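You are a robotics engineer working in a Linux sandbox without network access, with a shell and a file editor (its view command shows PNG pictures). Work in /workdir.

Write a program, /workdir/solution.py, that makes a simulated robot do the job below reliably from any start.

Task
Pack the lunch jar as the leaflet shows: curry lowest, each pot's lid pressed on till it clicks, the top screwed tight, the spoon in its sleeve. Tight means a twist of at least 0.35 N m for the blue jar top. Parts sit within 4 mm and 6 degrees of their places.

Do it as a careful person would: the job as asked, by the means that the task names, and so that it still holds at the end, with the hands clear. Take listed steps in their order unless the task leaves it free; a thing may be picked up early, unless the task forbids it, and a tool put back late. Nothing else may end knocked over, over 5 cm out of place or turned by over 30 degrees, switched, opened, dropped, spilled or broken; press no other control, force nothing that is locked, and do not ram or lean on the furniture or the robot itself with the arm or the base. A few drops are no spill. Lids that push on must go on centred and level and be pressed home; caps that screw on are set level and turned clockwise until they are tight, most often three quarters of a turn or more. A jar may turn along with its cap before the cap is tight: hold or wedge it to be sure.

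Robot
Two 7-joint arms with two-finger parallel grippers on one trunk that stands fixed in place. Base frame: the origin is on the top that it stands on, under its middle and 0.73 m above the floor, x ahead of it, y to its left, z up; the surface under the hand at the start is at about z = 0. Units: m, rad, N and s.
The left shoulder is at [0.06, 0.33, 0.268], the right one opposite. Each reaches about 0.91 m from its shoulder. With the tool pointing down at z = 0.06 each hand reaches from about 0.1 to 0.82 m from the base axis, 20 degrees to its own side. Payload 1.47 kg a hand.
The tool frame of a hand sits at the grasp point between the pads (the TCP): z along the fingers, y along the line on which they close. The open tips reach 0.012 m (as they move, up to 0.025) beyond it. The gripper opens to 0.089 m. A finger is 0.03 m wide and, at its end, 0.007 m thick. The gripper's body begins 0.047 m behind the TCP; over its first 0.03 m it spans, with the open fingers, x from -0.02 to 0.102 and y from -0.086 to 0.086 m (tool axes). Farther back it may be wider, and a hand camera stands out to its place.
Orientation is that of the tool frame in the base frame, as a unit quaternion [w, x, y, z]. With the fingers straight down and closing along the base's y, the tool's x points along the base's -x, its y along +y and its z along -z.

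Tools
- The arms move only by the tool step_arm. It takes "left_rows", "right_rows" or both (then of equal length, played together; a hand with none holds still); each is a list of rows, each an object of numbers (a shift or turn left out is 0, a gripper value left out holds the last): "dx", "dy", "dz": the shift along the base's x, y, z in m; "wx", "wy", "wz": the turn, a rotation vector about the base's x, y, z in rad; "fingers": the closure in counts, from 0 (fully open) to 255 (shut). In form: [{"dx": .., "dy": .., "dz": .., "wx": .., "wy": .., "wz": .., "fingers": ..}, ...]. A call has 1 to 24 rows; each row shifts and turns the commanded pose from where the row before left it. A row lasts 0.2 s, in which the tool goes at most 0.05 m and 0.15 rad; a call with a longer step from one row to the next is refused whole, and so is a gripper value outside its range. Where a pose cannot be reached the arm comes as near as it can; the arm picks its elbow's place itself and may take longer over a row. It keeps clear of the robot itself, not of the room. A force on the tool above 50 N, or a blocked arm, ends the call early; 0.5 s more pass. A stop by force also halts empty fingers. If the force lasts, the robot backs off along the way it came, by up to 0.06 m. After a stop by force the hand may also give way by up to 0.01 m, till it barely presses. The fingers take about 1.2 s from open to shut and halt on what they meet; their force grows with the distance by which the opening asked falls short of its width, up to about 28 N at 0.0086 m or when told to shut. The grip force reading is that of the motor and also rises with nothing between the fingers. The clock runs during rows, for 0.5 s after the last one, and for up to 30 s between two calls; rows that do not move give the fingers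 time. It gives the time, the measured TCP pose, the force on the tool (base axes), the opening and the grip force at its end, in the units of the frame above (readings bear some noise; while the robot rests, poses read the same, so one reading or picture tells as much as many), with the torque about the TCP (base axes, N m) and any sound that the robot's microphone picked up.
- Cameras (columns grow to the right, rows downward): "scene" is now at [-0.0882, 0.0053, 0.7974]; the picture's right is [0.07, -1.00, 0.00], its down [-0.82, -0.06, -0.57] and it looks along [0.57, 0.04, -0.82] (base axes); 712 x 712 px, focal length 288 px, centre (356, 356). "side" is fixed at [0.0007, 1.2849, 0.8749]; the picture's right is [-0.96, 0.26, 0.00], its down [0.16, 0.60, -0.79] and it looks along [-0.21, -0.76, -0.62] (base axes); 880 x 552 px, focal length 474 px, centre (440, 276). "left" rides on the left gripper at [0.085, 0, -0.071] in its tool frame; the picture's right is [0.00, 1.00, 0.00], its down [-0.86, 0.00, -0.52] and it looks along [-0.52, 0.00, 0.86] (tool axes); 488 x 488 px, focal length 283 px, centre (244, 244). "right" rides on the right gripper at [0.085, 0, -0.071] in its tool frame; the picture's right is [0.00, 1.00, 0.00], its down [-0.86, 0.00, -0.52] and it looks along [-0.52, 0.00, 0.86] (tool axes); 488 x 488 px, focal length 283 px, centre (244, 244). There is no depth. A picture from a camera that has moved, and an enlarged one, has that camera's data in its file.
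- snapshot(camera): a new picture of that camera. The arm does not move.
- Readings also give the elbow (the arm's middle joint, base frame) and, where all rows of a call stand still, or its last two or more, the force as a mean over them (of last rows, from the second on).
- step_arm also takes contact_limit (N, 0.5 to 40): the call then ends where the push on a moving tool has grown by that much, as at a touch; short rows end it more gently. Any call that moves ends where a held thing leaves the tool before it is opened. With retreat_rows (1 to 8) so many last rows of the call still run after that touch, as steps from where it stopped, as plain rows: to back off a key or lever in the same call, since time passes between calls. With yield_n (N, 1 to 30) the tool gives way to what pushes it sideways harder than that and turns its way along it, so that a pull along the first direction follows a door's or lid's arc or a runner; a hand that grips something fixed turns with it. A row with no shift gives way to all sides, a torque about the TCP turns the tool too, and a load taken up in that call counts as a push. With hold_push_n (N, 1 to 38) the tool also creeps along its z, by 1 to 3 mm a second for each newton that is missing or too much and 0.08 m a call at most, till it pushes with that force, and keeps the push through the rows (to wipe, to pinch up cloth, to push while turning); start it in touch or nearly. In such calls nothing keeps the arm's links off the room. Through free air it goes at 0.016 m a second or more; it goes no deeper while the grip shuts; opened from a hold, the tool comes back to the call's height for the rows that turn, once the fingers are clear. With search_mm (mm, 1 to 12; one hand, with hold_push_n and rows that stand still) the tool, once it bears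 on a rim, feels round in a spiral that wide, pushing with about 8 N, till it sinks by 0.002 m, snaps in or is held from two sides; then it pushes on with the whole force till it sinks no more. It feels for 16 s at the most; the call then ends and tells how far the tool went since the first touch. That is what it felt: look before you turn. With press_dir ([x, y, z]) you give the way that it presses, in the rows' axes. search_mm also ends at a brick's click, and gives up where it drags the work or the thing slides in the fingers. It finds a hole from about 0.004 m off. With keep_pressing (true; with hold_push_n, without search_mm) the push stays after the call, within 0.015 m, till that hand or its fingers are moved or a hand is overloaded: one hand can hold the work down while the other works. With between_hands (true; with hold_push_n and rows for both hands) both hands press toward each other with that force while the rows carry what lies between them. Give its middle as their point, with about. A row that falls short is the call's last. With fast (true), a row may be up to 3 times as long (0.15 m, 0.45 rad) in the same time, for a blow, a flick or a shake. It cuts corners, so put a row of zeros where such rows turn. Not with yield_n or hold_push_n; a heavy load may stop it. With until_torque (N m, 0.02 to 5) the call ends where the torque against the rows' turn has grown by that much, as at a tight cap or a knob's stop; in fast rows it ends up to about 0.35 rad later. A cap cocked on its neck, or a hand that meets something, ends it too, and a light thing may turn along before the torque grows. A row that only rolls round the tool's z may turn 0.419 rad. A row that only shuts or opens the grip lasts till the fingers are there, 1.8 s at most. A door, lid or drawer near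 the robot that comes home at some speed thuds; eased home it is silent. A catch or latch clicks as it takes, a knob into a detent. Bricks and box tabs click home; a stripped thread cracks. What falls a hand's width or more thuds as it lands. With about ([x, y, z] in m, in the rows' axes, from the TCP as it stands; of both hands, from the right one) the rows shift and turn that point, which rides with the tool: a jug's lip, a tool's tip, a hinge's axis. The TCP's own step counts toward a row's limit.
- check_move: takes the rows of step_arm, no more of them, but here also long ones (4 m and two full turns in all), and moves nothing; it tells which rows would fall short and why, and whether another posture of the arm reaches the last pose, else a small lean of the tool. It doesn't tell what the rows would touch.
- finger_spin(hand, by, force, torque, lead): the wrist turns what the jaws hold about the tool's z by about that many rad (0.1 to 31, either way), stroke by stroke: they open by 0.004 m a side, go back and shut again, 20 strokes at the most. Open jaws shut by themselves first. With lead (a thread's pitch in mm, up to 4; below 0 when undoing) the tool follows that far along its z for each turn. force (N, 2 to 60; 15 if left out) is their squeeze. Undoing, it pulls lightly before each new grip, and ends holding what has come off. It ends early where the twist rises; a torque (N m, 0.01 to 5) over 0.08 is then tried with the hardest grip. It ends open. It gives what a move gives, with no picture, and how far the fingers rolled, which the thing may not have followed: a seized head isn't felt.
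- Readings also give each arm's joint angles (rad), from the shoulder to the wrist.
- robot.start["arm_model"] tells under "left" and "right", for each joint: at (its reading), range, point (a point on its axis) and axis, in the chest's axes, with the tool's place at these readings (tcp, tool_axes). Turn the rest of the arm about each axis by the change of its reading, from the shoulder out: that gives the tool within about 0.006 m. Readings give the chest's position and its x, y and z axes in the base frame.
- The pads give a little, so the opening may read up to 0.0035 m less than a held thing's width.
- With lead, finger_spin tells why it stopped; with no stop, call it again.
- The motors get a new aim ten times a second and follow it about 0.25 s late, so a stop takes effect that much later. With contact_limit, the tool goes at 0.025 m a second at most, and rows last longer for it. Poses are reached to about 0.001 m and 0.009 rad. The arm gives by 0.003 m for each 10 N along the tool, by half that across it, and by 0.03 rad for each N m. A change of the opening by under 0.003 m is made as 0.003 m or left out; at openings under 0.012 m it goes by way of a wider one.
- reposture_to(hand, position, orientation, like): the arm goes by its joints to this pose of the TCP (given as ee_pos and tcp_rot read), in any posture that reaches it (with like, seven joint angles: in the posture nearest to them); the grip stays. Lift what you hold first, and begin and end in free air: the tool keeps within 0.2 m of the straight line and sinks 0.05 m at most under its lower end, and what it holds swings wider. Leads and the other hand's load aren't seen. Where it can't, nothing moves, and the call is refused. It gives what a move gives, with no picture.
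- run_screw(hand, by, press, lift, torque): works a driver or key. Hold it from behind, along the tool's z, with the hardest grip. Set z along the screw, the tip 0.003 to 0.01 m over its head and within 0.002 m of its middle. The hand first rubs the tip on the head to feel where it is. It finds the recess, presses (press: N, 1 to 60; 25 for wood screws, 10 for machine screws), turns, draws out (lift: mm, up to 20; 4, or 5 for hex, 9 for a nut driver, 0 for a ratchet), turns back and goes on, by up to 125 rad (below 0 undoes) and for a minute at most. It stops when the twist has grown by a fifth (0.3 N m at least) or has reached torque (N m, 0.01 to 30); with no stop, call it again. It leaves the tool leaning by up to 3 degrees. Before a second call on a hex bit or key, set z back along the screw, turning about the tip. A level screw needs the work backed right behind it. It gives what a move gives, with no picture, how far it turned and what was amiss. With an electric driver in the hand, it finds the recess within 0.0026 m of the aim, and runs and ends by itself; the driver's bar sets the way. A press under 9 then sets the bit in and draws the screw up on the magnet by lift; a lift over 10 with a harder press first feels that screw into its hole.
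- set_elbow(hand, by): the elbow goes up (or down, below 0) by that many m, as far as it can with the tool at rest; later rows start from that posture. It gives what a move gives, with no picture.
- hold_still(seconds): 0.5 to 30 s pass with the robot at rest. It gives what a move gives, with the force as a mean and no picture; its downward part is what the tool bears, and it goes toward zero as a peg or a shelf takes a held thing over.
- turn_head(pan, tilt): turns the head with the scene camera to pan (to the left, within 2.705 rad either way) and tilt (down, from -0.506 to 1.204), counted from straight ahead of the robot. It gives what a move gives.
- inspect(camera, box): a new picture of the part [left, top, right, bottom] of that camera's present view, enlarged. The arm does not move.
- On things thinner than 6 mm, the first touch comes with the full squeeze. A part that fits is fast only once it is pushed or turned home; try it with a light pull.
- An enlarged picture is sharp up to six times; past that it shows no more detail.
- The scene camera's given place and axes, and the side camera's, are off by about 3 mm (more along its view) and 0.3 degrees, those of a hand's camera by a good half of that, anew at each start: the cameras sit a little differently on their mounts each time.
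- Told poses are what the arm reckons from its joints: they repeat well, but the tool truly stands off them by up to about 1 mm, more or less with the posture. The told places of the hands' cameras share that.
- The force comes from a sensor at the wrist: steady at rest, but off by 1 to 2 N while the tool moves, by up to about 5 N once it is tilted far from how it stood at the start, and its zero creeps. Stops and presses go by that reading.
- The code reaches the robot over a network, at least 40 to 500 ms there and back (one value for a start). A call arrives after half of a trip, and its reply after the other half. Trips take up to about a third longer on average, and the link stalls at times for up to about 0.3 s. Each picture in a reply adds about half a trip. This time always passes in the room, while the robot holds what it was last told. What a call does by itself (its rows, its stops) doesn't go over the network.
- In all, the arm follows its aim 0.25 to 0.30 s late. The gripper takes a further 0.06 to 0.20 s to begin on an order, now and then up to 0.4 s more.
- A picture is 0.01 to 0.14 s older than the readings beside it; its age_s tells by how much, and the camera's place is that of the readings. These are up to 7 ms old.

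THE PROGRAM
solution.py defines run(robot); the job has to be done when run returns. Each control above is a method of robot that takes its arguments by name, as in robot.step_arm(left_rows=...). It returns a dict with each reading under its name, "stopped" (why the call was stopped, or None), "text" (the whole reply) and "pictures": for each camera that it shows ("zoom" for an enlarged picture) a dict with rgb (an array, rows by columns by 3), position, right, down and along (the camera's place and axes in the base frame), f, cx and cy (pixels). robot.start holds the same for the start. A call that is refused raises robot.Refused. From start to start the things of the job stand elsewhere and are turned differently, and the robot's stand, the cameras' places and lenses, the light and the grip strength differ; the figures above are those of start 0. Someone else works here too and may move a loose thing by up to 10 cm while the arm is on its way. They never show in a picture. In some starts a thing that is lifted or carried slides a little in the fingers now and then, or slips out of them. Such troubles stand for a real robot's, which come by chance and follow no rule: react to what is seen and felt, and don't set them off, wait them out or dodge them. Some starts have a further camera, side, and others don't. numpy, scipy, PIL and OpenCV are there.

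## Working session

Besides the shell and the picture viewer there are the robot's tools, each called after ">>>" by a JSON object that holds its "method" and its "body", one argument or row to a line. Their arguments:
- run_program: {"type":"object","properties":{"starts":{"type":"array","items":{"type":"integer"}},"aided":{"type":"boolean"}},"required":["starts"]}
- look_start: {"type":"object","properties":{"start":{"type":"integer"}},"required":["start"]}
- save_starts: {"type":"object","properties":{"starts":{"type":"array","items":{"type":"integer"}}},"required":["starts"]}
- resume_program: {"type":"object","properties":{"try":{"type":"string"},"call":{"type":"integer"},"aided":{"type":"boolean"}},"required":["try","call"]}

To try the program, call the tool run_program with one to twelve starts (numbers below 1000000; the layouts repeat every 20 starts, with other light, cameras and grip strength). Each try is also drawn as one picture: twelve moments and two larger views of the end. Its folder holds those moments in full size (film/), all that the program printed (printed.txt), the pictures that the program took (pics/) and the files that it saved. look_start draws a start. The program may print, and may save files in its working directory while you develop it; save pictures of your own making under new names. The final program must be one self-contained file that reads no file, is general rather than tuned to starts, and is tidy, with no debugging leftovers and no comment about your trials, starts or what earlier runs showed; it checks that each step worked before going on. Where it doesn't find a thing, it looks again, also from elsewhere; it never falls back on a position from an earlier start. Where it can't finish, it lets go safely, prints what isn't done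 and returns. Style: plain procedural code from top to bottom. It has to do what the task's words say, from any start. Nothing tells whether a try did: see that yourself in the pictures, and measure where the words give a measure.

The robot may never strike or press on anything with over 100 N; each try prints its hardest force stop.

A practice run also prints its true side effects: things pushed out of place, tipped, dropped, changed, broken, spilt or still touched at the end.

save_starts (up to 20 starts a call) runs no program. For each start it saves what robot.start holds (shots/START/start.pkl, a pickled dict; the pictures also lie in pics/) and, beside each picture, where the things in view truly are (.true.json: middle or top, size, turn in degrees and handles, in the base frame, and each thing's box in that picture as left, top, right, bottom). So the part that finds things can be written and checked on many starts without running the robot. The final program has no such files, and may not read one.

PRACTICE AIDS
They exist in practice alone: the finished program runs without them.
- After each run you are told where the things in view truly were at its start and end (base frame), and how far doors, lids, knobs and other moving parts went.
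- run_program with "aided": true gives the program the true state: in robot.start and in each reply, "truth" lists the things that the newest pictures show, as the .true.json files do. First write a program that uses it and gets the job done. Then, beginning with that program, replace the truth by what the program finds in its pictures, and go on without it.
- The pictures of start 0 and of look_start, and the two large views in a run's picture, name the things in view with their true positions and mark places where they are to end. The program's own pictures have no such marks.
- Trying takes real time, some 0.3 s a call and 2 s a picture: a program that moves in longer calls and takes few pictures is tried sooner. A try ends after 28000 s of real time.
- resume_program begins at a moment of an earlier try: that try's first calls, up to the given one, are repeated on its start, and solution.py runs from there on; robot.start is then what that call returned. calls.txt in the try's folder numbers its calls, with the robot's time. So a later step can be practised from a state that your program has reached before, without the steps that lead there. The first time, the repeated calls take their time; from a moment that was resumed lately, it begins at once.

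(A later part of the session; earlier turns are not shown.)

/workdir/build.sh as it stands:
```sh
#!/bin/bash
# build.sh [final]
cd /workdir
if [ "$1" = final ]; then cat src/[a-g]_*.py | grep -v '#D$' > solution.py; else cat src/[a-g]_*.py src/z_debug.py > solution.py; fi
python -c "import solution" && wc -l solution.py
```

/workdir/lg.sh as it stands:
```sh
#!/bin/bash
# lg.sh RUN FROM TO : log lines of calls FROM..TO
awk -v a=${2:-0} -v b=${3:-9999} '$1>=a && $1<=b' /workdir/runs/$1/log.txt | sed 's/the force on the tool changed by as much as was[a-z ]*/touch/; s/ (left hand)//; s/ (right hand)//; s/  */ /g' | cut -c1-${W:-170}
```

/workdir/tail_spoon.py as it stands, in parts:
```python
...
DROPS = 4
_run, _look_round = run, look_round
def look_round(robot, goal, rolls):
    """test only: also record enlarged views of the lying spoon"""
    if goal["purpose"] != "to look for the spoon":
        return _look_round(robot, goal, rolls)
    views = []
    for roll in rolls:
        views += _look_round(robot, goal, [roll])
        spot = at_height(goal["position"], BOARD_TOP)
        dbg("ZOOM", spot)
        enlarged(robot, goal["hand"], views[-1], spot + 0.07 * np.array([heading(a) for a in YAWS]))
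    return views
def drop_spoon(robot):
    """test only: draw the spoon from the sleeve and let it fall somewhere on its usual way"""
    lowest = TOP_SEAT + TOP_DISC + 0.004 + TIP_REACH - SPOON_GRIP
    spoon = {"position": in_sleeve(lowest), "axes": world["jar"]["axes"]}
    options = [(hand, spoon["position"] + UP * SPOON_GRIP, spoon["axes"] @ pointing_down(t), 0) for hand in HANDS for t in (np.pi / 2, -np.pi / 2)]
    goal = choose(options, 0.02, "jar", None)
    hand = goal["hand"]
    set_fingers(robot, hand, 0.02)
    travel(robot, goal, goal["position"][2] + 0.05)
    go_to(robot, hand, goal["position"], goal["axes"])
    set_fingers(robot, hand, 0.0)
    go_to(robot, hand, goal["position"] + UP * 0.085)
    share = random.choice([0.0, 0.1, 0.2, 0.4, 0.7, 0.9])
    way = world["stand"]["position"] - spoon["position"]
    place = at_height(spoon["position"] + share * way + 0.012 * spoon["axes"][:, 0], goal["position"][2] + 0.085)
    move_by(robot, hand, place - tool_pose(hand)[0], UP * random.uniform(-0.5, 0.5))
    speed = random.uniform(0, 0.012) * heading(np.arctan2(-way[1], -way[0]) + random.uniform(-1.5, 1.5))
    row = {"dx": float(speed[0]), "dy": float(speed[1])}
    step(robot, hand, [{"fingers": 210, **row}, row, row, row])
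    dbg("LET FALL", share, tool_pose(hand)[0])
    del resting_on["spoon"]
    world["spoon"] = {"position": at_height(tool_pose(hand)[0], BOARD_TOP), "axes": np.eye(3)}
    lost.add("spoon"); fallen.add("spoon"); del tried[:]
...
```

```bash
cd /workdir && cat src/g_run.py src/z_debug.py; cat ed.py; ls runs | tail -30
```

```text
# ---------------------------------------------------------------- the job

def still_to_do():
    """The steps that are left, in their order: each one's words, its function and what that takes."""
    steps = [(f"set up the {hand} hand's camera", calibrate, hand)
             for hand in reversed(HANDS) if not arms[hand]["calibrated"]]
    for colour in ORDER:
        lid, pot = colour + " lid", colour + " pot"
        if lid not in resting_on:
            steps.append((f"set the {lid} on its pot", set_lid, colour))
        if lid not in fastened:
            steps.append((f"press the {lid} home", press_lid, colour))
        if pot not in resting_on:
            steps.append((f"stand the {pot} in the jar", stow_pot, colour))
    if "top" not in resting_on:
        steps.append(("set the top on the jar", set_top))
    if "top" not in fastened:
        steps.append(("screw the top tight", screw_top))
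    if "spoon" not in resting_on:
        steps.append(("put the spoon in its sleeve", sheathe_spoon))
    return steps


def draw_back(robot, for_good):
    """Take the hands out of the way.  A load is put back at its second trouble, or when the work ends."""
    for hand in HANDS:
        rise_to(robot, hand, 0.2)
    if held:
        held["troubles"] += 1
        if held["troubles"] > 1 or for_good:
            put_back(robot)
    for hand in HANDS:
        if hand != held.get("hand"):
            park(robot, hand)


def start_afresh(robot):
    """Begin with what the robot tells of itself, and with nothing known of the things."""
    for memory in (readings, world, held, resting_on, fastened, fallen, sounds, tried):
        memory.clear()
    lost.update(ROUND_THINGS)
    head_error[:] = 0.0
    readings.update(robot.start)
    load_arms(robot.start)


def run(robot):
    start_afresh(robot)
    begin(robot)  #D
    for tries_left in range(TROUBLES, -1, -1):
        try:
            draw_back(robot, for_good=not tries_left)
            if not (tries_left and still_to_do()):
                break
            survey(robot)
            while still_to_do():
                _, action, *arguments = still_to_do()[0]
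                action(robot, *arguments)
        except RuntimeError as trouble:
            print(f"Trouble: {trouble}"[:120])
            dbg("TROUBLE", trouble)  #D
    for words, *_ in still_to_do():
        print("Not done:", words)


TRUTH = {}
TNAME = {'yellow lid':'yellow pot lid','green lid':'green pot lid','red lid':'red pot lid','yellow pot':'yellow curry pot','green pot':'green rice pot','red pot':'red relish pot','jar':'lunch jar','top':'blue jar top','spoon':'lunch spoon'}
NCALL = [0]
LOG = []
def begin(robot):
    np.set_printoptions(precision=4, suppress=True, linewidth=200)
def dbg(*a):
    line = ' '.join(str(x) for x in ('%d %.0fs' % (NCALL[0], readings.get('time_s', 0)),) + a)
    with open('log.txt', 'a') as f: f.write(line + '\n')
def fmt(p):
    return '%s yaw %.1f tilt %.1f score %.2f%s' % (p['position'].round(4), np.degrees(yaw_of(p['axes'])), np.degrees(tilt_of(p['axes'])), p.get('score', 0), ' bar %.2f' % p['bar'] if 'bar' in p else '')
def truth_of(name, p):
    t = TRUTH.get(TNAME[name])
    if not t: return ''
    half = {'lid': .007, 'top': .0265, 'spoon': .064, 'jar': .052}.get(name.split()[-1]) or POT_HEIGHT[name.split()[0]] / 2
    c = p['position'] + p['axes'][:, 2] * half
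    if name == 'jar': c = c + 0.007 * heading(np.radians(t['yaw']))
    if name == 'spoon': c = c - 0.001 * p['axes'][:, 0]
    return '| err %s true yaw %d tilt %d' % (((c - t['centre']) * 1000).round(1), t['yaw'], t['tilt'])
def trace(control, arguments, reply):
    NCALL[0] += 1
    if reply.get('pictures'):
        TRUTH.clear()
        for t in reply.get('truth') or []:
            if 'size' in t: TRUTH[t['name']] = t
        import pickle
        with open('pics.pkl', 'ab') as f:
            pickle.dump(dict(n=NCALL[0], readings={k: v for k, v in readings.items() if k not in ('pictures', 'arm_model')}, world={k: dict(v) for k, v in world.items()},
                             arms={h: dict(lens=arms[h]['lens error']) for h in HANDS}, held=dict(held), resting_on=dict(resting_on), fastened=set(fastened), lost=set(lost), camera=arguments.get('camera'), pic=list(reply['pictures'].values())[0]), f)
    if control in ('step_arm', 'reposture_to') and reply['right_elbow'][1] < -0.47: dbg('ELBOW', control, reply['right_elbow'], np.round(reply['right_joint angles'], 2))
    if control == 'reposture_to':
        off = np.abs(np.array(reply[arguments['hand'] + '_joint angles']) - arguments['like']).max()
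        if off > 0.15: dbg('UNLIKE', arguments['hand'], np.round(arguments['like'], 2), np.round(reply[arguments['hand'] + '_joint angles'], 2))
    extra = [l for l in reply['text'].split('\n') if l.startswith(('heard', 'stopped'))]
    if extra:
        h = 'left' if 'left_rows' in arguments or arguments.get('hand') == 'left' else 'right'
        dbg('  ', control, [e[:80] for e in extra], reply[h + '_ee_pos'], reply[h + '_wrist_force'], reply[h + '_gripper_width'])
def sub(fn, old, new, count=1):
    s=open(fn).read()
    assert s.count(old)>=1, (fn, old)
    assert count!=1 or s.count(old)==1, (fn, old, s.count(old))
    open(fn,'w').write(s.replace(old,new))
def between(fn, first, last, new):
    """replace from the start of first up to (not including) last"""
    s=open(fn).read(); i=s.index(first); j=s.index(last,i+1) if last else len(s)
    open(fn,'w').write(s[:i]+new+s[j:])
A,B,C,D,E,F,G=['/workdir/src/'+f for f in ('a_head.py','b_arm.py','c_move.py','d_see.py','e_look.py','f_act.py','g_run.py')]
053_start279
053_start280
053_start281
053_start282
053_start283
054_start284
054_start285
054_start286
054_start287
054_start288
054_start289
054_start290
054_start291
054_start293
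054_start294
054_start297
054_start298
055_start289
056_start300
056_start301
056_start302
056_start303
056_start304
056_start305
056_start306
056_start307
056_start308
056_start309
056_start310
056_start311
```

```bash
cd /workdir && python - <<'E'
s=open('tail_spoon.py').read()
i=s.index('def look_round'); j=s.index('def drop_spoon')
s=s[:i]+s[j:]
s=s.replace('_run, _look_round = run, look_round','_run = run')
open('tail_spoon.py','w').write(s)
E
./build.sh && cat tail_spoon.py >> solution.py && python -c "import solution" && head -8 tail_spoon.py
```

```text
1578 solution.py


import random
DROPS = 4
_run = run
def drop_spoon(robot):
    """test only: draw the spoon from the sleeve and let it fall somewhere on its usual way"""
    lowest = TOP_SEAT + TOP_DISC + 0.004 + TIP_REACH - SPOON_GRIP
```

>>> {"method": "run_program", "body": {
  "starts": [300,301,302,303,304,305,306,307,308,309,310,311],
  "aided": true
}}

```text
start 300: the program ran to its end; ended at 1520 s after 816 calls; force stops 0; side effects: none; picture: runs/057_start300/film.png
truly, at the start (base frame, m): lunch jar middle [0.265, -0.007, 0.064], turned -90.0 degrees; yellow curry pot middle [0.235, 0.125, 0.032], turned -90.0 degrees; green rice pot middle [0.355, 0.134, 0.03], turned 89.0 degrees; red relish pot middle [0.235, -0.145, 0.025], turned -90.0 degrees; lunch spoon middle [0.365, -0.264, 0.076], turned -90.0 degrees; yellow pot lid middle [0.235, 0.25, 0.019], turned -90.0 degrees; green pot lid middle [0.371, 0.268, 0.019], turned 39.0 degrees; red pot lid middle [0.235, -0.268, 0.019], turned -90.0 degrees; blue jar top middle [0.379, -0.156, 0.039], turned 175.0 degrees; hand mill leaflet middle [0.577, -0.22, 0.133], turned -90.0 degrees; beech board middle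 [0.3, 0.0, 0.021], turned -90.0 degrees; lunch jar leaflet middle [0.567, 0.284, 0.133], turned -92.0 degrees
truly, at the end (base frame, m): lunch jar middle [0.265, -0.006, 0.064], turned -91.0 degrees; yellow curry pot middle [0.266, 0.001, 0.04], turned -94.0 degrees; green rice pot middle [0.265, 0.001, 0.083], turned -2.0 degrees; red relish pot middle [0.266, 0.0, 0.118], turned -91.0 degrees; lunch spoon middle [0.325, -0.053, 0.015], turned 48.0 degrees; yellow pot lid middle [0.265, 0.001, 0.058], turned -91.0 degrees; green pot lid middle [0.265, 0.001, 0.098], turned -91.0 degrees; red pot lid middle [0.266, 0.0, 0.128], turned -91.0 degrees; blue jar top middle [0.265, 0.001, 0.131], turned -149.0 degrees
Trouble: no hand has room to pick up the spoon
Trouble: no hand has room to pick up the spoon
Trouble: no hand has room to pick up the spoon
Trouble: no hand has room to pick up the spoon
Trouble: no hand has room to pick up the spoon
Trouble: no hand has room to pick up the spoon
Trouble: no hand has room to pick up the spoon
Trouble: no hand has room to pick up the spoon
Trouble: no hand has room to pick up the spoon
Trouble: no hand has room to pick up the spoon
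Not done: put the spoon in its sleeve

start 301: the program ran to its end; ended at 1565 s after 759 calls; force stops 0; side effects: none; picture: runs/057_start301/film.png
truly, at the start (base frame, m): lunch jar middle [0.339, -0.062, 0.064], turned -165.0 degrees; yellow curry pot middle [0.235, 0.075, 0.032], turned -90.0 degrees; green rice pot middle [0.415, 0.067, 0.03], turned 93.0 degrees; red relish pot middle [0.235, -0.195, 0.025], turned -90.0 degrees; lunch spoon middle [0.365, -0.314, 0.076], turned -90.0 degrees; yellow pot lid middle [0.245, 0.252, 0.019], turned 59.0 degrees; green pot lid middle [0.414, 0.243, 0.019], turned -91.0 degrees; red pot lid middle [0.267, -0.351, 0.019], turned 6.0 degrees; blue jar top middle [0.391, -0.198, 0.039], turned -84.0 degrees; hand mill leaflet middle [0.577, -0.27, 0.133], turned -90.0 degrees; lunch jar leaflet middle [0.577, 0.17, 0.133], turned -90.0 degrees; beech board middle [0.3, -0.05, 0.021], turned -90.0 degrees
truly, at the end (base frame, m): lunch jar middle [0.339, -0.058, 0.064], turned -170.0 degrees; yellow curry pot middle [0.347, -0.057, 0.04], turned -139.0 degrees; green rice pot middle [0.347, -0.057, 0.082], turned 44.0 degrees; red relish pot middle [0.347, -0.056, 0.117], turned 41.0 degrees; lunch spoon middle [0.291, -0.091, 0.075], turned -156.0 degrees; yellow pot lid middle [0.347, -0.057, 0.057], turned 11.0 degrees; green pot lid middle [0.347, -0.057, 0.097], turned -170.0 degrees; red pot lid middle [0.347, -0.056, 0.127], turned -169.0 degrees; blue jar top middle [0.346, -0.057, 0.131], turned -59.0 degrees
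Trouble: the spoon is not to be seen
Trouble: the spoon is not to be seen
Trouble: the spoon is not to be seen
Trouble: the spoon is not to be seen
Trouble: the spoon is not to be seen
Trouble: the spoon is not to be seen
Trouble: the spoon is not to be seen
Trouble: the spoon is not to be seen
Trouble: the spoon is not to be seen
Trouble: the spoon is not to be seen
Not done: put the spoon in its sleeve

start 302: the program ran to its end; ended at 1442 s after 740 calls; force stops 0; side effects: none; picture: runs/057_start302/film.png
truly, at the start (base frame, m): lunch jar middle [0.315, 0.043, 0.064], turned -90.0 degrees; yellow curry pot middle [0.285, 0.175, 0.032], turned -90.0 degrees; green rice pot middle [0.442, 0.078, 0.03], turned -24.0 degrees; red relish pot middle [0.285, -0.095, 0.025], turned -90.0 degrees; lunch spoon middle [0.415, -0.214, 0.076], turned -90.0 degrees; yellow pot lid middle [0.23, 0.286, 0.019], turned -170.0 degrees; green pot lid middle [0.457, 0.282, 0.019], turned 90.0 degrees; red pot lid middle [0.207, -0.223, 0.016], turned -79.0 degrees; blue jar top middle [0.439, -0.121, 0.039], turned -171.0 degrees; hand mill leaflet middle [0.627, -0.17, 0.133], turned -90.0 degrees; beech board middle [0.35, 0.05, 0.021], turned -90.0 degrees; lunch jar leaflet middle [0.629, 0.314, 0.133], turned -90.0 degrees
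truly, at the end (base frame, m): lunch jar middle [0.315, 0.045, 0.064], turned -92.0 degrees; yellow curry pot middle [0.315, 0.053, 0.04], turned -92.0 degrees; green rice pot middle [0.315, 0.052, 0.082], turned -146.0 degrees; red relish pot middle [0.316, 0.053, 0.117], turned -2.0 degrees; lunch spoon middle [0.325, -0.019, 0.072], turned -89.0 degrees; green pot lid middle [0.315, 0.052, 0.097], turned -92.0 degrees; red pot lid middle [0.316, 0.053, 0.127], turned 88.0 degrees; blue jar top middle [0.315, 0.052, 0.131], turned -143.0 degrees
Trouble: the spoon is not to be seen
Trouble: the spoon is not to be seen
Trouble: the spoon is not to be seen
Trouble: the spoon is not to be seen
Trouble: the spoon is not to be seen
Trouble: the spoon is not to be seen
Trouble: the spoon is not to be seen
Trouble: the spoon is not to be seen
Trouble: the spoon is not to be seen
Trouble: the spoon is not to be seen
Not done: put the spoon in its sleeve

start 303: the program ran to its end; ended at 1824 s after 875 calls; force stops 0; side effects: none; picture: runs/057_start303/film.png
truly, at the start (base frame, m): lunch jar middle [0.313, 0.042, 0.064], turned -90.0 degrees; yellow curry pot middle [0.283, 0.174, 0.032], turned -90.0 degrees; green rice pot middle [0.448, 0.077, 0.03], turned -123.0 degrees; red relish pot middle [0.283, -0.096, 0.025], turned -90.0 degrees; lunch spoon middle [0.413, -0.215, 0.076], turned -90.0 degrees; yellow pot lid middle [0.266, 0.316, 0.019], turned -124.0 degrees; green pot lid middle [0.443, 0.361, 0.019], turned -137.0 degrees; red pot lid middle [0.236, -0.262, 0.019], turned -139.0 degrees; blue jar top middle [0.413, -0.096, 0.039], turned -90.0 degrees; lunch jar leaflet middle [0.627, 0.27, 0.133], turned -90.0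 degrees; hand mill leaflet middle [0.627, -0.17, 0.133], turned -90.0 degrees; beech board middle [0.348, 0.049, 0.021], turned -90.0 degrees
truly, at the end (base frame, m): lunch jar middle [0.313, 0.043, 0.064], turned -92.0 degrees; yellow curry pot middle [0.313, 0.051, 0.04], turned -92.0 degrees; green rice pot middle [0.314, 0.05, 0.082], turned 116.0 degrees; red relish pot middle [0.314, 0.049, 0.118], turned -91.0 degrees; lunch spoon middle [0.312, -0.008, 0.088], turned -92.0 degrees; yellow pot lid middle [0.313, 0.051, 0.057], turned -91.0 degrees; green pot lid middle [0.314, 0.05, 0.098], turned 89.0 degrees; red pot lid middle [0.314, 0.049, 0.128], turned 89.0 degrees; blue jar top middle [0.313, 0.05, 0.131], turned -56.0 degrees
Trouble: the spoon slipped from the fingers
Trouble: the spoon slipped from the fingers
Trouble: the spoon slipped from the fingers
Trouble: the spoon slipped from the fingers
Trouble: the right hand cannot reach so far
Trouble: the spoon slipped from the fingers
Trouble: reposture_to was refused: it found no way there; nothing moved

start 304: the program crashed; ended at 687 s after 370 calls; force stops 0; side effects: none; picture: runs/057_start304/film.png
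truly, at the start (base frame, m): lunch jar middle [0.265, 0.043, 0.064], turned -90.0 degrees; yellow curry pot middle [0.235, 0.175, 0.032], turned -90.0 degrees; green rice pot middle [0.398, 0.194, 0.03], turned -52.0 degrees; red relish pot middle [0.235, -0.095, 0.025], turned -90.0 degrees; lunch spoon middle [0.365, -0.214, 0.076], turned -90.0 degrees; yellow pot lid middle [0.228, 0.311, 0.019], turned 86.0 degrees; green pot lid middle [0.345, 0.334, 0.019], turned 12.0 degrees; red pot lid middle [0.24, -0.253, 0.019], turned -141.0 degrees; blue jar top middle [0.365, -0.095, 0.039], turned -90.0 degrees; lunch jar leaflet middle [0.577, 0.27, 0.133], turned -90.0 degrees; hand mill leaflet middle [0.577, -0.17, 0.133], turned -90.0 degrees; beech board middle [0.3, 0.05, 0.021], turned -90.0 degrees
truly, at the end (base frame, m): lunch jar middle [0.265, 0.045, 0.064], turned -90.0 degrees; yellow curry pot middle [0.266, 0.052, 0.04], turned -91.0 degrees; green rice pot middle [0.265, 0.052, 0.082], turned -81.0 degrees; red relish pot middle [0.266, 0.052, 0.117], turned -120.0 degrees; lunch spoon middle [0.265, -0.009, 0.088], turned -91.0 degrees; yellow pot lid middle [0.266, 0.052, 0.057], turned 89.0 degrees; green pot lid middle [0.265, 0.052, 0.097], turned -90.0 degrees; red pot lid middle [0.266, 0.052, 0.127], turned 90.0 degrees; blue jar top middle [0.265, 0.052, 0.131], turned -54.0 degrees; beech board middle [0.3, 0.05, 0.021], turned -90.0 degrees; hand mill leaflet middle [0.577, -0.17, 0.133], turned -90.0 degrees; lunch jar leaflet middle [0.577, 0.27, 0.133], turned -90.0 degrees
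Traceback (most recent call last):
  File "solution.py", line 1615, in run
    drop_spoon(robot)
    ~~~~~~~~~~^^^^^^^
  File "solution.py", line 1595, in drop_spoon
    go_to(robot, hand, goal["position"] + UP * 0.085)
    ~~~~~^^^^^^^^^^^^^^^^^^^^^^^^^^^^^^^^^^^^^^^^^^^^
  File "solution.py", line 434, in go_to
    raise RuntimeError(f"the {hand} hand was stopped: {readings['stopped']}")
RuntimeError: the right hand was stopped: stopped in row 4 (right hand): the held thing left the tool; the commanded pose is now the measured one

start 305: the program ran to its end; ended at 1078 s after 586 calls; force stops 0; side effects: none; picture: runs/057_start305/film.png
truly, at the start (base frame, m): lunch jar middle [0.315, -0.057, 0.064], turned -90.0 degrees; yellow curry pot middle [0.285, 0.075, 0.032], turned -90.0 degrees; green rice pot middle [0.448, -0.055, 0.03], turned -158.0 degrees; red relish pot middle [0.285, -0.195, 0.025], turned -90.0 degrees; lunch spoon middle [0.415, -0.314, 0.076], turned -90.0 degrees; yellow pot lid middle [0.319, 0.247, 0.019], turned -19.0 degrees; green pot lid middle [0.444, 0.274, 0.019], turned 91.0 degrees; red pot lid middle [0.306, -0.352, 0.019], turned -147.0 degrees; blue jar top middle [0.415, -0.195, 0.039], turned -90.0 degrees; hand mill leaflet middle [0.627, -0.27, 0.133], turned -90.0 degrees; beech board middle [0.35, -0.05, 0.021], turned -90.0 degrees; lunch jar leaflet middle [0.627, 0.214, 0.133], turned -92.0 degrees
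truly, at the end (base frame, m): lunch jar middle [0.315, -0.055, 0.064], turned -92.0 degrees; yellow curry pot middle [0.316, -0.047, 0.04], turned -123.0 degrees; green rice pot middle [0.317, -0.049, 0.082], turned -160.0 degrees; red relish pot middle [0.316, -0.048, 0.117], turned -92.0 degrees; lunch spoon middle [0.281, -0.106, 0.015], turned -42.0 degrees; yellow pot lid middle [0.316, -0.047, 0.057], turned 88.0 degrees; green pot lid middle [0.317, -0.049, 0.097], turned -92.0 degrees; red pot lid middle [0.316, -0.048, 0.127], turned -92.0 degrees; blue jar top middle [0.315, -0.048, 0.131], turned -56.0 degrees
Trouble: the yellow lid slipped from the fingers
Trouble: the yellow lid slipped from the fingers
Trouble: no hand has room to pick up the spoon
Trouble: no hand has room to pick up the spoon
Trouble: no hand has room to pick up the spoon
Trouble: no hand has room to pick up the spoon
Trouble: no hand has room to pick up the spoon
Trouble: no hand has room to pick up the spoon
Trouble: no hand has room to pick up the spoon
Trouble: no hand has room to pick up the spoon
Trouble: no hand has room to pick up the spoon
Trouble: no hand has room to pick up the spoon
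Not done: put the spoon in its sleeve

start 306: the program ran to its end; ended at 1377 s after 635 calls; force stops 0; side effects: none; picture: runs/057_start306/film.png
truly, at the start (base frame, m): lunch jar middle [0.312, -0.067, 0.064], turned -91.0 degrees; yellow curry pot middle [0.283, 0.065, 0.032], turned -91.0 degrees; green rice pot middle [0.445, 0.105, 0.03], turned -15.0 degrees; red relish pot middle [0.28, -0.205, 0.025], turned -91.0 degrees; lunch spoon middle [0.409, -0.325, 0.076], turned -91.0 degrees; yellow pot lid middle [0.247, 0.183, 0.019], turned -158.0 degrees; green pot lid middle [0.413, 0.23, 0.019], turned 87.0 degrees; red pot lid middle [0.326, -0.369, 0.019], turned -173.0 degrees; blue jar top middle [0.453, -0.122, 0.039], turned -87.0 degrees; beech board middle [0.347, -0.06, 0.021], turned -91.0 degrees; hand mill leaflet middle [0.627, -0.27, 0.133], turned -90.0 degrees; lunch jar leaflet middle [0.627, 0.215, 0.133], turned -90.0 degrees
truly, at the end (base frame, m): lunch jar middle [0.312, -0.065, 0.064], turned -87.0 degrees; yellow curry pot middle [0.312, -0.057, 0.04], turned -89.0 degrees; green rice pot middle [0.313, -0.058, 0.082], turned -163.0 degrees; red relish pot middle [0.313, -0.058, 0.117], turned -58.0 degrees; lunch spoon middle [0.315, -0.117, 0.088], turned -87.0 degrees; yellow pot lid middle [0.312, -0.057, 0.057], turned -88.0 degrees; green pot lid middle [0.313, -0.058, 0.097], turned -88.0 degrees; red pot lid middle [0.313, -0.058, 0.127], turned -88.0 degrees; blue jar top middle [0.312, -0.058, 0.131], turned -51.0 degrees
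Trouble: the yellow lid is not where it was

start 307: the program ran to its end; ended at 1457 s after 664 calls; force stops 0; side effects: none; picture: runs/057_start307/film.png
truly, at the start (base frame, m): lunch jar middle [0.315, -0.057, 0.064], turned -90.0 degrees; yellow curry pot middle [0.285, 0.075, 0.032], turned -90.0 degrees; green rice pot middle [0.441, 0.071, 0.03], turned -90.0 degrees; red relish pot middle [0.285, -0.195, 0.025], turned -90.0 degrees; lunch spoon middle [0.415, -0.314, 0.076], turned -90.0 degrees; yellow pot lid middle [0.278, 0.263, 0.019], turned -35.0 degrees; green pot lid middle [0.436, 0.261, 0.019], turned -164.0 degrees; red pot lid middle [0.294, -0.365, 0.019], turned 39.0 degrees; blue jar top middle [0.439, -0.216, 0.039], turned 70.0 degrees; hand mill leaflet middle [0.627, -0.27, 0.133], turned -90.0 degrees; lunch jar leaflet middle [0.606, 0.205, 0.133], turned -89.0 degrees; beech board middle [0.35, -0.05, 0.021], turned -90.0 degrees
truly, at the end (base frame, m): lunch jar middle [0.315, -0.055, 0.064], turned -89.0 degrees; yellow curry pot middle [0.315, -0.047, 0.04], turned -89.0 degrees; green rice pot middle [0.315, -0.048, 0.083], turned -1.0 degrees; red relish pot middle [0.315, -0.048, 0.118], turned -90.0 degrees; lunch spoon middle [0.316, -0.107, 0.088], turned -89.0 degrees; yellow pot lid middle [0.314, -0.048, 0.058], turned 90.0 degrees; green pot lid middle [0.315, -0.048, 0.098], turned -90.0 degrees; red pot lid middle [0.315, -0.048, 0.128], turned 90.0 degrees; blue jar top middle [0.315, -0.048, 0.131], turned 108.0 degrees
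Trouble: the spoon slipped from the fingers

start 308: the program ran to its end; ended at 977 s after 530 calls; force stops 0; side effects: none; picture: runs/057_start308/film.png
truly, at the start (base frame, m): lunch jar middle [0.315, -0.007, 0.064], turned -90.0 degrees; yellow curry pot middle [0.285, 0.125, 0.032], turned -90.0 degrees; green rice pot middle [0.451, 0.082, 0.03], turned -156.0 degrees; red relish pot middle [0.289, -0.168, 0.025], turned 164.0 degrees; lunch spoon middle [0.415, -0.264, 0.076], turned -90.0 degrees; yellow pot lid middle [0.278, 0.265, 0.019], turned -100.0 degrees; green pot lid middle [0.457, 0.286, 0.019], turned 162.0 degrees; red pot lid middle [0.26, -0.293, 0.019], turned -81.0 degrees; blue jar top middle [0.45, -0.064, 0.039], turned 93.0 degrees; hand mill leaflet middle [0.627, -0.22, 0.133], turned -90.0 degrees; beech board middle [0.35, 0.0, 0.021], turned -90.0 degrees; lunch jar leaflet middle [0.627, 0.22, 0.133], turned -90.0 degrees
truly, at the end (base frame, m): lunch jar middle [0.316, -0.004, 0.064], turned -91.0 degrees; yellow curry pot middle [0.316, 0.004, 0.04], turned -92.0 degrees; green rice pot middle [0.315, 0.002, 0.082], turned 173.0 degrees; red relish pot middle [0.315, 0.003, 0.117], turned 126.0 degrees; lunch spoon middle [0.28, -0.057, 0.015], turned -49.0 degrees; yellow pot lid middle [0.316, 0.004, 0.057], turned -92.0 degrees; green pot lid middle [0.315, 0.002, 0.097], turned 88.0 degrees; red pot lid middle [0.315, 0.003, 0.127], turned -92.0 degrees; blue jar top middle [0.316, 0.003, 0.131], turned 111.0 degrees
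Trouble: no hand has room to pick up the spoon
Trouble: no hand has room to pick up the spoon
Trouble: no hand has room to pick up the spoon
Trouble: no hand has room to pick up the spoon
Trouble: no hand has room to pick up the spoon
Trouble: no hand has room to pick up the spoon
Trouble: no hand has room to pick up the spoon
Trouble: no hand has room to pick up the spoon
Trouble: no hand has room to pick up the spoon
Trouble: no hand has room to pick up the spoon
Not done: put the spoon in its sleeve

start 309: the program ran to its end; ended at 1764 s after 879 calls; force stops 0; side effects: none; picture: runs/057_start309/film.png
truly, at the start (base frame, m): lunch jar middle [0.265, 0.093, 0.064], turned -90.0 degrees; yellow curry pot middle [0.235, 0.225, 0.032], turned -90.0 degrees; green rice pot middle [0.4, 0.202, 0.03], turned -145.0 degrees; red relish pot middle [0.235, -0.045, 0.025], turned -90.0 degrees; lunch spoon middle [0.365, -0.164, 0.076], turned -90.0 degrees; yellow pot lid middle [0.201, 0.408, 0.019], turned -54.0 degrees; green pot lid middle [0.341, 0.417, 0.019], turned -61.0 degrees; red pot lid middle [0.272, -0.182, 0.019], turned -69.0 degrees; blue jar top middle [0.365, -0.045, 0.039], turned -90.0 degrees; hand mill leaflet middle [0.577, -0.12, 0.133], turned -90.0 degrees; lunch jar leaflet middle [0.577, 0.32, 0.133], turned -90.0 degrees; beech board middle [0.3, 0.1, 0.021], turned -90.0 degrees
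truly, at the end (base frame, m): lunch jar middle [0.266, 0.092, 0.064], turned -93.0 degrees; yellow curry pot middle [0.266, 0.099, 0.04], turned -63.0 degrees; green rice pot middle [0.266, 0.098, 0.082], turned -119.0 degrees; red relish pot middle [0.267, 0.099, 0.117], turned -123.0 degrees; lunch spoon middle [0.263, 0.041, 0.088], turned -92.0 degrees; yellow pot lid middle [0.266, 0.099, 0.057], turned 87.0 degrees; green pot lid middle [0.266, 0.098, 0.097], turned -93.0 degrees; red pot lid middle [0.267, 0.099, 0.127], turned -93.0 degrees; blue jar top middle [0.266, 0.099, 0.131], turned -57.0 degrees
Trouble: the right hand cannot reach so far
Trouble: the right hand cannot reach so far
Trouble: the right hand cannot reach so far
Trouble: the fingers did not close on the spoon
Trouble: the left hand has no clear way
Trouble: the fingers met something at the spoon
Trouble: the left hand has no clear way
Trouble: the fingers did not close on the spoon
Trouble: the left hand has no clear way
Trouble: the left hand has no clear way
Trouble: the fingers met something at the spoon

start 310: the program ran to its end; ended at 1418 s after 702 calls; force stops 0; side effects: none; picture: runs/057_start310/film.png
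truly, at the start (base frame, m): lunch jar middle [0.343, -0.048, 0.064], turned -87.0 degrees; yellow curry pot middle [0.283, 0.092, 0.032], turned -89.0 degrees; green rice pot middle [0.413, 0.094, 0.03], turned -89.0 degrees; red relish pot middle [0.287, -0.178, 0.025], turned -89.0 degrees; lunch spoon middle [0.419, -0.296, 0.076], turned -89.0 degrees; yellow pot lid middle [0.282, 0.217, 0.019], turned -89.0 degrees; green pot lid middle [0.432, 0.249, 0.019], turned 108.0 degrees; red pot lid middle [0.216, -0.301, 0.017], turned -121.0 degrees; blue jar top middle [0.417, -0.176, 0.039], turned -89.0 degrees; hand mill leaflet middle [0.627, -0.27, 0.133], turned -90.0 degrees; beech board middle [0.35, -0.032, 0.021], turned -89.0 degrees; lunch jar leaflet middle [0.611, 0.186, 0.133], turned -92.0 degrees
truly, at the end (base frame, m): lunch jar middle [0.343, -0.047, 0.064], turned -89.0 degrees; yellow curry pot middle [0.343, -0.041, 0.04], turned 152.0 degrees; green rice pot middle [0.343, -0.04, 0.082], turned -149.0 degrees; lunch spoon middle [0.343, -0.099, 0.088], turned -89.0 degrees; yellow pot lid middle [0.343, -0.041, 0.057], turned 91.0 degrees; green pot lid middle [0.343, -0.04, 0.097], turned 91.0 degrees; blue jar top middle [0.342, -0.04, 0.131], turned -53.0 degrees
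Trouble: the red lid slipped from the fingers
Trouble: the fingers did not close on the spoon

start 311: the program ran to its end; ended at 1292 s after 645 calls; force stops 0; side effects: none; picture: runs/057_start311/film.png
truly, at the start (base frame, m): lunch jar middle [0.338, 0.064, 0.064], turned 8.0 degrees; yellow curry pot middle [0.289, 0.185, 0.032], turned -90.0 degrees; green rice pot middle [0.419, 0.184, 0.03], turned -90.0 degrees; red relish pot middle [0.287, -0.085, 0.025], turned -90.0 degrees; lunch spoon middle [0.416, -0.206, 0.076], turned -90.0 degrees; yellow pot lid middle [0.266, 0.341, 0.019], turned 140.0 degrees; green pot lid middle [0.404, 0.305, 0.019], turned 166.0 degrees; red pot lid middle [0.212, -0.213, 0.017], turned 23.0 degrees; blue jar top middle [0.417, -0.086, 0.039], turned -90.0 degrees; lunch jar leaflet middle [0.625, 0.3, 0.133], turned -88.0 degrees; hand mill leaflet middle [0.627, -0.17, 0.133], turned -90.0 degrees; beech board middle [0.353, 0.059, 0.021], turned -90.0 degrees
truly, at the end (base frame, m): lunch jar middle [0.337, 0.068, 0.064], turned 3.0 degrees; yellow curry pot middle [0.33, 0.067, 0.04], turned 153.0 degrees; green rice pot middle [0.33, 0.068, 0.082], turned -58.0 degrees; red relish pot middle [0.33, 0.068, 0.117], turned -88.0 degrees; lunch spoon middle [0.388, 0.07, 0.088], turned 3.0 degrees; yellow pot lid middle [0.33, 0.067, 0.057], turned -176.0 degrees; green pot lid middle [0.33, 0.068, 0.097], turned -177.0 degrees; red pot lid middle [0.33, 0.067, 0.128], turned 3.0 degrees; blue jar top middle [0.33, 0.068, 0.131], turned -95.0 degrees
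Trouble: the right hand cannot reach so far
Trouble: reposture_to was refused: it found no way there; nothing moved
Trouble: the right hand cannot reach so far
```

```bash
cd /workdir && for s in 300 301 302 303 305; do echo "== $s"; grep -E "LET FALL|RESULT" runs/057_start$s/log.txt | cut -c1-140; done; for s in 306 307 308 309 310 311; do echo "== $s"; grep -E "LET FALL|RESULT" runs/057_start$s/log.txt | cut -c1-140; done
```

```text
== 300
278 512s LET FALL 0.0 [ 0.2744 -0.0336  0.2534]
358 676s RESULT True ([0.265, -0.057, 0.088], -91.0, 2) -91.0
365 688s LET FALL 0.1 [ 0.2802 -0.0458  0.2531]
444 852s RESULT True ([0.265, -0.057, 0.088], -91.0, 2) -91.0
451 866s LET FALL 0.7 [ 0.3185 -0.1814  0.2533]
532 1036s RESULT True ([0.265, -0.057, 0.088], -91.0, 2) -91.0
539 1048s LET FALL 0.1 [ 0.2459 -0.0851  0.2537]
815 1519s RESULT False ([0.325, -0.053, 0.015], 48.0, 89) -91.0
== 301
277 487s LET FALL 0.2 [ 0.2898 -0.0999  0.2539]
354 648s RESULT True ([0.288, -0.067, 0.088], -170.0, 2) -170.0
361 660s LET FALL 0.1 [ 0.2632 -0.0765  0.2542]
759 1565s RESULT False ([0.291, -0.091, 0.075], -156.0, 9) -170.0
== 302
283 503s LET FALL 0.1 [ 0.3183 -0.037   0.2528]
738 1441s RESULT False ([0.325, -0.019, 0.072], -89.0, 20) -92.0
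== 303
281 559s LET FALL 0.9 [ 0.3888 -0.2129  0.2534]
603 1246s RESULT True ([0.312, -0.008, 0.088], -91.0, 2) -92.0
610 1259s LET FALL 0.2 [ 0.305  -0.0583  0.2527]
693 1439s RESULT True ([0.312, -0.008, 0.088], -91.0, 2) -92.0
700 1452s LET FALL 0.4 [ 0.3664 -0.0891  0.2541]
783 1627s RESULT True ([0.311, -0.008, 0.088], -92.0, 2) -92.0
790 1642s LET FALL 0.4 [ 0.353  -0.1048  0.2528]
872 1823s RESULT True ([0.312, -0.008, 0.088], -92.0, 2) -92.0
== 305
330 672s LET FALL 0.1 [ 0.3208 -0.1311  0.2535]
586 1078s RESULT False ([0.281, -0.106, 0.015], -42.0, 89) -92.0
== 306
289 587s LET FALL 0.9 [ 0.4019 -0.3056  0.2536]
369 768s RESULT True ([0.315, -0.117, 0.088], -87.0, 2) -87.0
376 782s LET FALL 0.0 [ 0.2984 -0.1279  0.2538]
456 968s RESULT True ([0.314, -0.117, 0.088], -87.0, 2) -87.0
463 982s LET FALL 0.4 [ 0.3386 -0.2185  0.253 ]
548 1179s RESULT True ([0.315, -0.117, 0.088], -87.0, 2) -87.0
555 1194s LET FALL 0.9 [ 0.4013 -0.2778  0.2526]
634 1375s RESULT True ([0.315, -0.117, 0.088], -87.0, 2) -87.0
== 307
279 558s LET FALL 0.2 [ 0.3564 -0.147   0.2543]
362 767s RESULT True ([0.316, -0.108, 0.088], -89.0, 0) -89.0
369 780s LET FALL 0.0 [ 0.308  -0.1125  0.2536]
487 1060s RESULT True ([0.315, -0.109, 0.088], -89.0, 1) -89.0
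494 1074s LET FALL 0.4 [ 0.3595 -0.1668  0.2533]
576 1259s RESULT True ([0.316, -0.107, 0.088], -89.0, 2) -89.0
583 1276s LET FALL 0.9 [ 0.4057 -0.3057  0.2529]
663 1456s RESULT True ([0.316, -0.107, 0.088], -89.0, 2) -89.0
== 308
278 558s LET FALL 0.1 [ 0.3039 -0.0791  0.253 ]
528 976s RESULT False ([0.28, -0.057, 0.015], -49.0, 89) -91.0
== 309
285 566s LET FALL 0.2 [0.261  0.0271 0.2528]
368 758s RESULT True ([0.263, 0.039, 0.088], -91.0, 1) -93.0
375 774s LET FALL 0.7 [ 0.3398 -0.0917  0.253 ]
495 1025s RESULT True ([0.264, 0.041, 0.088], -93.0, 2) -93.0
502 1037s LET FALL 0.0 [0.2486 0.0235 0.2529]
583 1214s RESULT True ([0.264, 0.041, 0.088], -93.0, 2) -93.0
590 1227s LET FALL 0.1 [0.2595 0.0318 0.2537]
879 1763s RESULT True ([0.263, 0.041, 0.088], -92.0, 2) -93.0
== 310
305 579s LET FALL 0.9 [ 0.3964 -0.2659  0.253 ]
439 862s RESULT True ([0.343, -0.099, 0.088], -89.0, 2) -89.0
446 874s LET FALL 0.2 [ 0.3313 -0.1516  0.2541]
527 1053s RESULT True ([0.344, -0.099, 0.088], -89.0, 2) -89.0
534 1066s LET FALL 0.4 [ 0.3533 -0.1648  0.2535]
615 1235s RESULT True ([0.344, -0.098, 0.088], -89.0, 2) -89.0
622 1249s LET FALL 0.9 [ 0.4065 -0.2844  0.2535]
702 1418s RESULT True ([0.343, -0.099, 0.088], -89.0, 2) -89.0
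== 311
285 530s LET FALL 0.7 [ 0.4502 -0.1055  0.2531]
369 708s RESULT True ([0.388, 0.071, 0.088], 3.0, 2) 3.0
376 724s LET FALL 0.9 [ 0.4001 -0.1667  0.2521]
461 899s RESULT True ([0.388, 0.07, 0.088], 3.0, 2) 3.0
468 912s LET FALL 0.1 [0.4042 0.0494 0.2528]
550 1098s RESULT True ([0.388, 0.071, 0.088], 3.0, 2) 3.0
557 1113s LET FALL 0.4 [ 0.4137 -0.0383  0.2536]
641 1291s RESULT True ([0.388, 0.07, 0.088], 3.0, 2) 3.0
```

```bash
cd /workdir && W=150 ./lg.sh 057_start303 281 603 | grep -vE "found|measure top|sleeve|plan None|plan to look" | head -90
```

```text
281 559s step_arm ['heard: thud'] [0.3888, -0.2129, 0.2534] [0.0, 1.4, -1.1] 0.016
281 559s LET FALL 0.9 [ 0.3888 -0.2129 0.2534]
289 569s sheathed [ 0.3187 -0.0081 0.024 ] yaw -91.3 tilt 1.5 score 0.15 | err [-123.1 140.4 73. ] true yaw -131 tilt 89
292 571s plan to see the stand right 0.5 [ 0.31 -0.18 0. 2.54 0. 0.78 1.58] tilt 0
297 580s spoon [ 0.4134 -0.2165 0.012 ] yaw -90.1 tilt 2.3 score 0.08 | err [-27.6 -72. 61. ] true yaw -131 tilt 89
306 598s lying [ 0.3991 -0.1953 0.015 ] yaw -130.3 tilt 88.1 score 1.07 slope 1.9 | err [-0.2 -0.8 1.1] true yaw -131 tilt 89
306 598s plan to pick up the spoon right 0.9 [ 0.44 0.19 0. 2.44 0. 0.51 -0.42] tilt 0
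310 616s step_arm ['stopped in row 15: touch'] [0.4382, -0.1498, 0.0369] [0.4, 0.9, -0.7] 0.0279
310 616s down [-0. 0. -0.0015] [0.4, 0.9, -0.7]
312 619s plan to lay the spoon down right 2.9 [ 1.08 0.96 0. 1.15 -0. 1.03 -2.4 ] tilt 0
314 624s UNLIKE right [ 1.08 0.85 -0. 0.82 -0. 1.47 -2.4 ] [ 1.01 0.76 0.03 0.96 -0.02 1.44 -2.2 ]
314 624s reposture_to ['heard: thud', 'stopped: the held thing left the tool; the commanded pose is now th'] [0.4029, 0.2381, 0.227] [-1.5, 2.8, -2.6]
314 624s TROUBLE the spoon slipped from the fingers
322 635s sheathed [ 0.3147 -0.008 0.024 ] yaw -91.3 tilt 1.7 score 0.19 | err [-111.8 -258.7 73. ] true yaw 0 tilt 89
325 637s plan to see the stand left 3.4 [ 1. 0.72 0. 1.3 -0. 1.13 -0.58] tilt 0
328 641s spoon [ 0.4134 -0.2165 0.012 ] yaw -90.1 tilt 1.7 score 0.02 | err [ -13. -469.5 61. ] true yaw 0 tilt 89
337 656s lying [0.4898 0.2352 0.0136] yaw -15.9 tilt 88.2 score 1.09 slope 1.8 | err [ 0.2 -0.7 -0.3] true yaw 0 tilt 89
337 656s plan to pick up the spoon left 1.2 [ 1.26 0.29 -1. 2.48 0.49 0.55 2.73] tilt 0
339 665s UNLIKE left [ 1.32 -0.43 -1.01 2.29 -0.4 1.13 3.41] [ 2.12 0.52 -2.05 2.27 0.5 1.18 2.67]
341 676s step_arm ['stopped in row 13: touch'] [0.4514, 0.246, 0.0376] [0.5, 0.4, 1.2] 0.0279
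341 676s down [0.0001 0.0001 0.0007] [0.5, 0.4, 1.2]
343 678s plan to lay the spoon down left 1.2 [ 0.14 -0.03 0. 2.73 -0.01 0.43 -2.22] tilt 0
345 685s UNLIKE left [ 0.14 -0.45 0. 2.5 -0. 1.09 -2.23] [ 0.95 -0.16 -0.56 2.35 -0.1 0.93 -0.06]
345 685s reposture_to ['heard: thud', 'stopped: the held thing left the tool; the commanded pose is now the'] [0.4396, 0.1791, 0.1754] [-0.1, 0.8, 1.7
345 685s TROUBLE the spoon slipped from the fingers
354 696s sheathed [ 0.3185 -0.0081 0.024 ] yaw -91.4 tilt 1.6 score 0.17 | err [-147.8 -169.8 74. ] true yaw -12 tilt 90
357 699s plan to see the stand right 5.3 [ 0.31 -0.18 0. 2.54 0. 0.78 1.88] tilt 0
362 710s spoon [ 0.4134 -0.2165 0.012 ] yaw -90.1 tilt 0.9 score 0.04 | err [ -50.6 -379.5 62. ] true yaw -12 tilt 90
372 728s lying [0.4062 0.1863 0.0145] yaw 159.3 tilt 89.9 score 1.02 slope 0.1 | err [ 1. -0.5 -0.4] true yaw -12 tilt 90
372 728s plan to pick up the spoon left 1.0 [ 0.39 0.12 0. 2.54 -0. 0.48 0.03] tilt 0
376 746s step_arm ['stopped in row 14: touch'] [0.4205, 0.181, 0.0373] [0.1, -0.2, 1.1] 0.0283
376 746s down [0.0003 0.0001 0.0007] [0.1, -0.2, 1.1]
378 748s plan to lay the spoon down left 0.5 [ 0.09 0.03 0. 2.67 -0. 0.45 -2.37] tilt 0
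381 756s step_arm ['heard: thud', 'stopped in row 2: the held thing left the tool; the commanded pose i'] [0.4129, 0.2987, 0.1889] [0.5, 0.5, 0.2] 0.0
381 756s TROUBLE the spoon slipped from the fingers
390 767s sheathed [ 0.317 -0.0051 0.024 ] yaw -91.3 tilt 3.2 score 0.18 | err [ -92.6 -277.6 72.9] true yaw 48 tilt 89
393 769s plan to see the stand left 7.9 [ 1. 0.72 0. 1.3 -0. 1.13 -0.88] tilt 0
396 773s spoon [ 0.4134 -0.2165 0.012 ] yaw -90.2 tilt 5.5 score 0.04 | err [ 10.5 -491.1 60.8] true yaw 48 tilt 89
409 801s lying [0.4498 0.3175 0.0136] yaw 48.9 tilt 88.0 score 1.12 slope 2.0 | err [ 0.2 -1.2 -0.1] true yaw 48 tilt 89
409 801s plan to pick up the spoon left 0.2 [ 0.12 0.06 0. 2.63 -0. 0.45 0.96] tilt 0
413 818s step_arm ['stopped in row 13: touch'] [0.4235, 0.2876, 0.0374] [0.2, 0.6, 1.0] 0.0275
413 818s down [ 0.0003 -0.0001 0.0004] [0.2, 0.6, 1.0]
415 820s plan to lay the spoon down left 1.0 [ 0.2 0. 0. 2.7 -0.02 0.43 0. ] tilt 0
419 836s step_arm ['stopped in row 12: touch'] [0.3982, 0.2635, 0.0383] [0.4, 0.1, 0.7] 0.0132
419 836s down [-0.0006 0.0006 0.001 ] [0.4, 0.1, 0.7]
428 850s lying [0.438 0.2544 0.014 ] yaw -12.7 tilt 88.6 score 1.15 slope 1.4 | err [ 0.5 -1. -0.5] true yaw -12 tilt 89
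428 850s plan to pick up the spoon left 0.3 [ 0.2 0. 0. 2.7 -0. 0.44 -0.02] tilt 0
432 868s step_arm ['stopped in row 14: touch'] [0.3983, 0.2628, 0.0374] [0.2, -0.1, 1.1] 0.0273
432 868s down [-0.0006 -0.0001 0.0005] [0.2, -0.1, 1.1]
434 871s plan to hold the spoon upright left 1.3 [ 0.19 -0.08 0. 2.56 1.72 1.45 0.65] tilt 90
437 879s plan to take the spoon right 0.3 [ 0.77 -0.01 0. 1.68 -0. 1.48 0.77] tilt 0
442 892s plan to place the spoon right 0.5 [ 0.9 -0.13 0. 2.37 0. 0.91 -2.22] tilt 0
444 898s UNLIKE right [ 0.9 -0.24 -0. 2.11 0. 1.27 -2.22] [ 0.63 -0.11 0.07 1.84 0. 1.41 -0.22]
444 898s reposture_to ['heard: thud', 'stopped: the held thing left the tool; the commanded pose is now th'] [0.3984, -0.0413, 0.3402] [-0.7, 1.3, -1.
444 898s TROUBLE the spoon slipped from the fingers
451 907s sheathed [ 0.3182 -0.0081 0.024 ] yaw -91.3 tilt 1.4 score 0.18 | err [-82.3 23.4 73. ] true yaw 122 tilt 89
454 910s plan to see the stand right 9.6 [ 0.31 -0.18 0. 2.54 0. 0.78 2.18] tilt 0
459 919s spoon [ 0.4134 -0.2165 0.012 ] yaw -90.0 tilt 2.9 score 0.05 | err [ 16.5 -185.4 60.9] true yaw 122 tilt 89
470 945s lying [ 0.4341 -0.0834 0.0159] yaw 122.9 tilt 87.9 score 1.11 slope -2.1 | err [-0.1 -0.4 -2.5] true yaw 122 tilt 89
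470 945s plan to pick up the spoon right 1.0 [0.62 0.27 0. 2.33 0. 0.54 1.62] tilt 0
474 962s step_arm ['stopped in row 13: touch'] [0.4265, -0.0703, 0.037] [0.5, 1.4, -1.3] 0.0279
474 962s down [0.0004 0.0004 0.0006] [0.5, 1.4, -1.3]
476 964s plan to lay the spoon down right 3.8 [ 1.03 1.08 0. 0.93 -0. 1.13 0.99] tilt 0
476 964s TROUBLE the right hand cannot reach so far
480 968s plan to lay the spoon down right 3.9 [ 1.01 0.95 0. 1.16 -0. 1.03 1.5 ] tilt 0
484 983s step_arm ['stopped in row 12: touch'] [0.4192, 0.2447, 0.0404] [0.2, 0.9, 0.0] 0.0132
484 983s down [ 0.0005 -0.0003 0.0029] [0.2, 0.9, 0.0]
494 1000s lying [0.4328 0.2375 0.016 ] yaw 151.7 tilt 87.3 score 1.10 slope -2.7 | err [ 1.2 -0.9 -3. ] true yaw 152 tilt 89
494 1000s plan to pick up the spoon left 1.0 [ 0.23 0.07 0. 2.61 -0. 0.46 -0.25] tilt 0
498 1018s step_arm ['stopped in row 13: touch'] [0.4195, 0.2445, 0.0374] [0.3, 0.3, 0.9] 0.0283
498 1018s down [0. 0. 0.0013] [0.3, 0.3, 0.9]
500 1021s plan to hold the spoon upright left 5.1 [ 0.35 -0.36 0.2 2.88 2.56 1.07 0.39] tilt 90
501 1023s step_arm ['stopped in row 6: the held thing left the tool; the commanded pose i'] [0.4195, 0.2449, 0.1382] [0.2, 0.1, 0.0] 0.0
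501 1023s TROUBLE the spoon slipped from the fingers
510 1034s sheathed [ 0.3194 -0.0081 0.024 ] yaw -91.4 tilt 1.9 score 0.16 | err [ -69.3 -290.8 72.9] true yaw -32 tilt 89
513 1036s plan to see the stand left 12.4 [ 1. 0.72 0. 1.3 -0. 1.13 -0.28] tilt 0
516 1040s spoon [ 0.4134 -0.2165 0.012 ] yaw -90.2 tilt 5.8 score 0.08 | err [ 21.8 -495.9 60.6] true yaw -32 tilt 89
525 1057s lying [0.4421 0.251 0.0137] yaw -31.8 tilt 88.5 score 1.14 slope 1.5 | err [ 0.5 -0.6 -0.6] true yaw -32 tilt 89
525 1057s plan to pick up the spoon left 0.9 [ 0.14 -0.03 0. 2.74 -0. 0.43 -0.41] tilt 0
529 1075s step_arm ['stopped in row 13: touch'] [0.3905, 0.282, 0.0376] [0.2, 0.2, 1.3] 0.0279
529 1075s down [-0.0004 -0.0003 0.0009] [0.2, 0.2, 1.3]
531 1078s plan to lay the spoon down left 1.6 [ 0.19 -0.06 0. 2.78 0. 0.42 0.68] tilt 0
535 1093s step_arm ['stopped in row 14: touch'] [0.3783, 0.2697, 0.0383] [0.5, 0.2, 1.0] 0.0132
535 1093s down [0.0005 0.0002 0.0007] [0.5, 0.2, 1.0]
544 1109s lying [0.4317 0.2975 0.0132] yaw 28.8 tilt 88.1 score 1.12 slope 1.9 | err [ 0.4 -0.9 -0.6] true yaw 28 tilt 89
544 1109s plan to pick up the spoon left 3.8 [ 0.19 -0.05 0. 2.77 -0. 0.43 0.68] tilt 0
548 1126s step_arm ['stopped in row 13: touch'] [0.3791, 0.2691, 0.0374] [0.3, 0.3, 0.5] 0.0275
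548 1126s down [0.0002 0.0001 0.0008] [0.3, 0.3, 0.5]
550 1128s plan to hold the spoon upright left 3.3 [ 0.95 -0.5 0. 2.84 -2.56 0.85 -0.41] tilt 90
554 1134s plan to lay the spoon down left 5.2 [ 0.19 -0.06 0. 2.77 -0. 0.43 0.17] tilt 0
```

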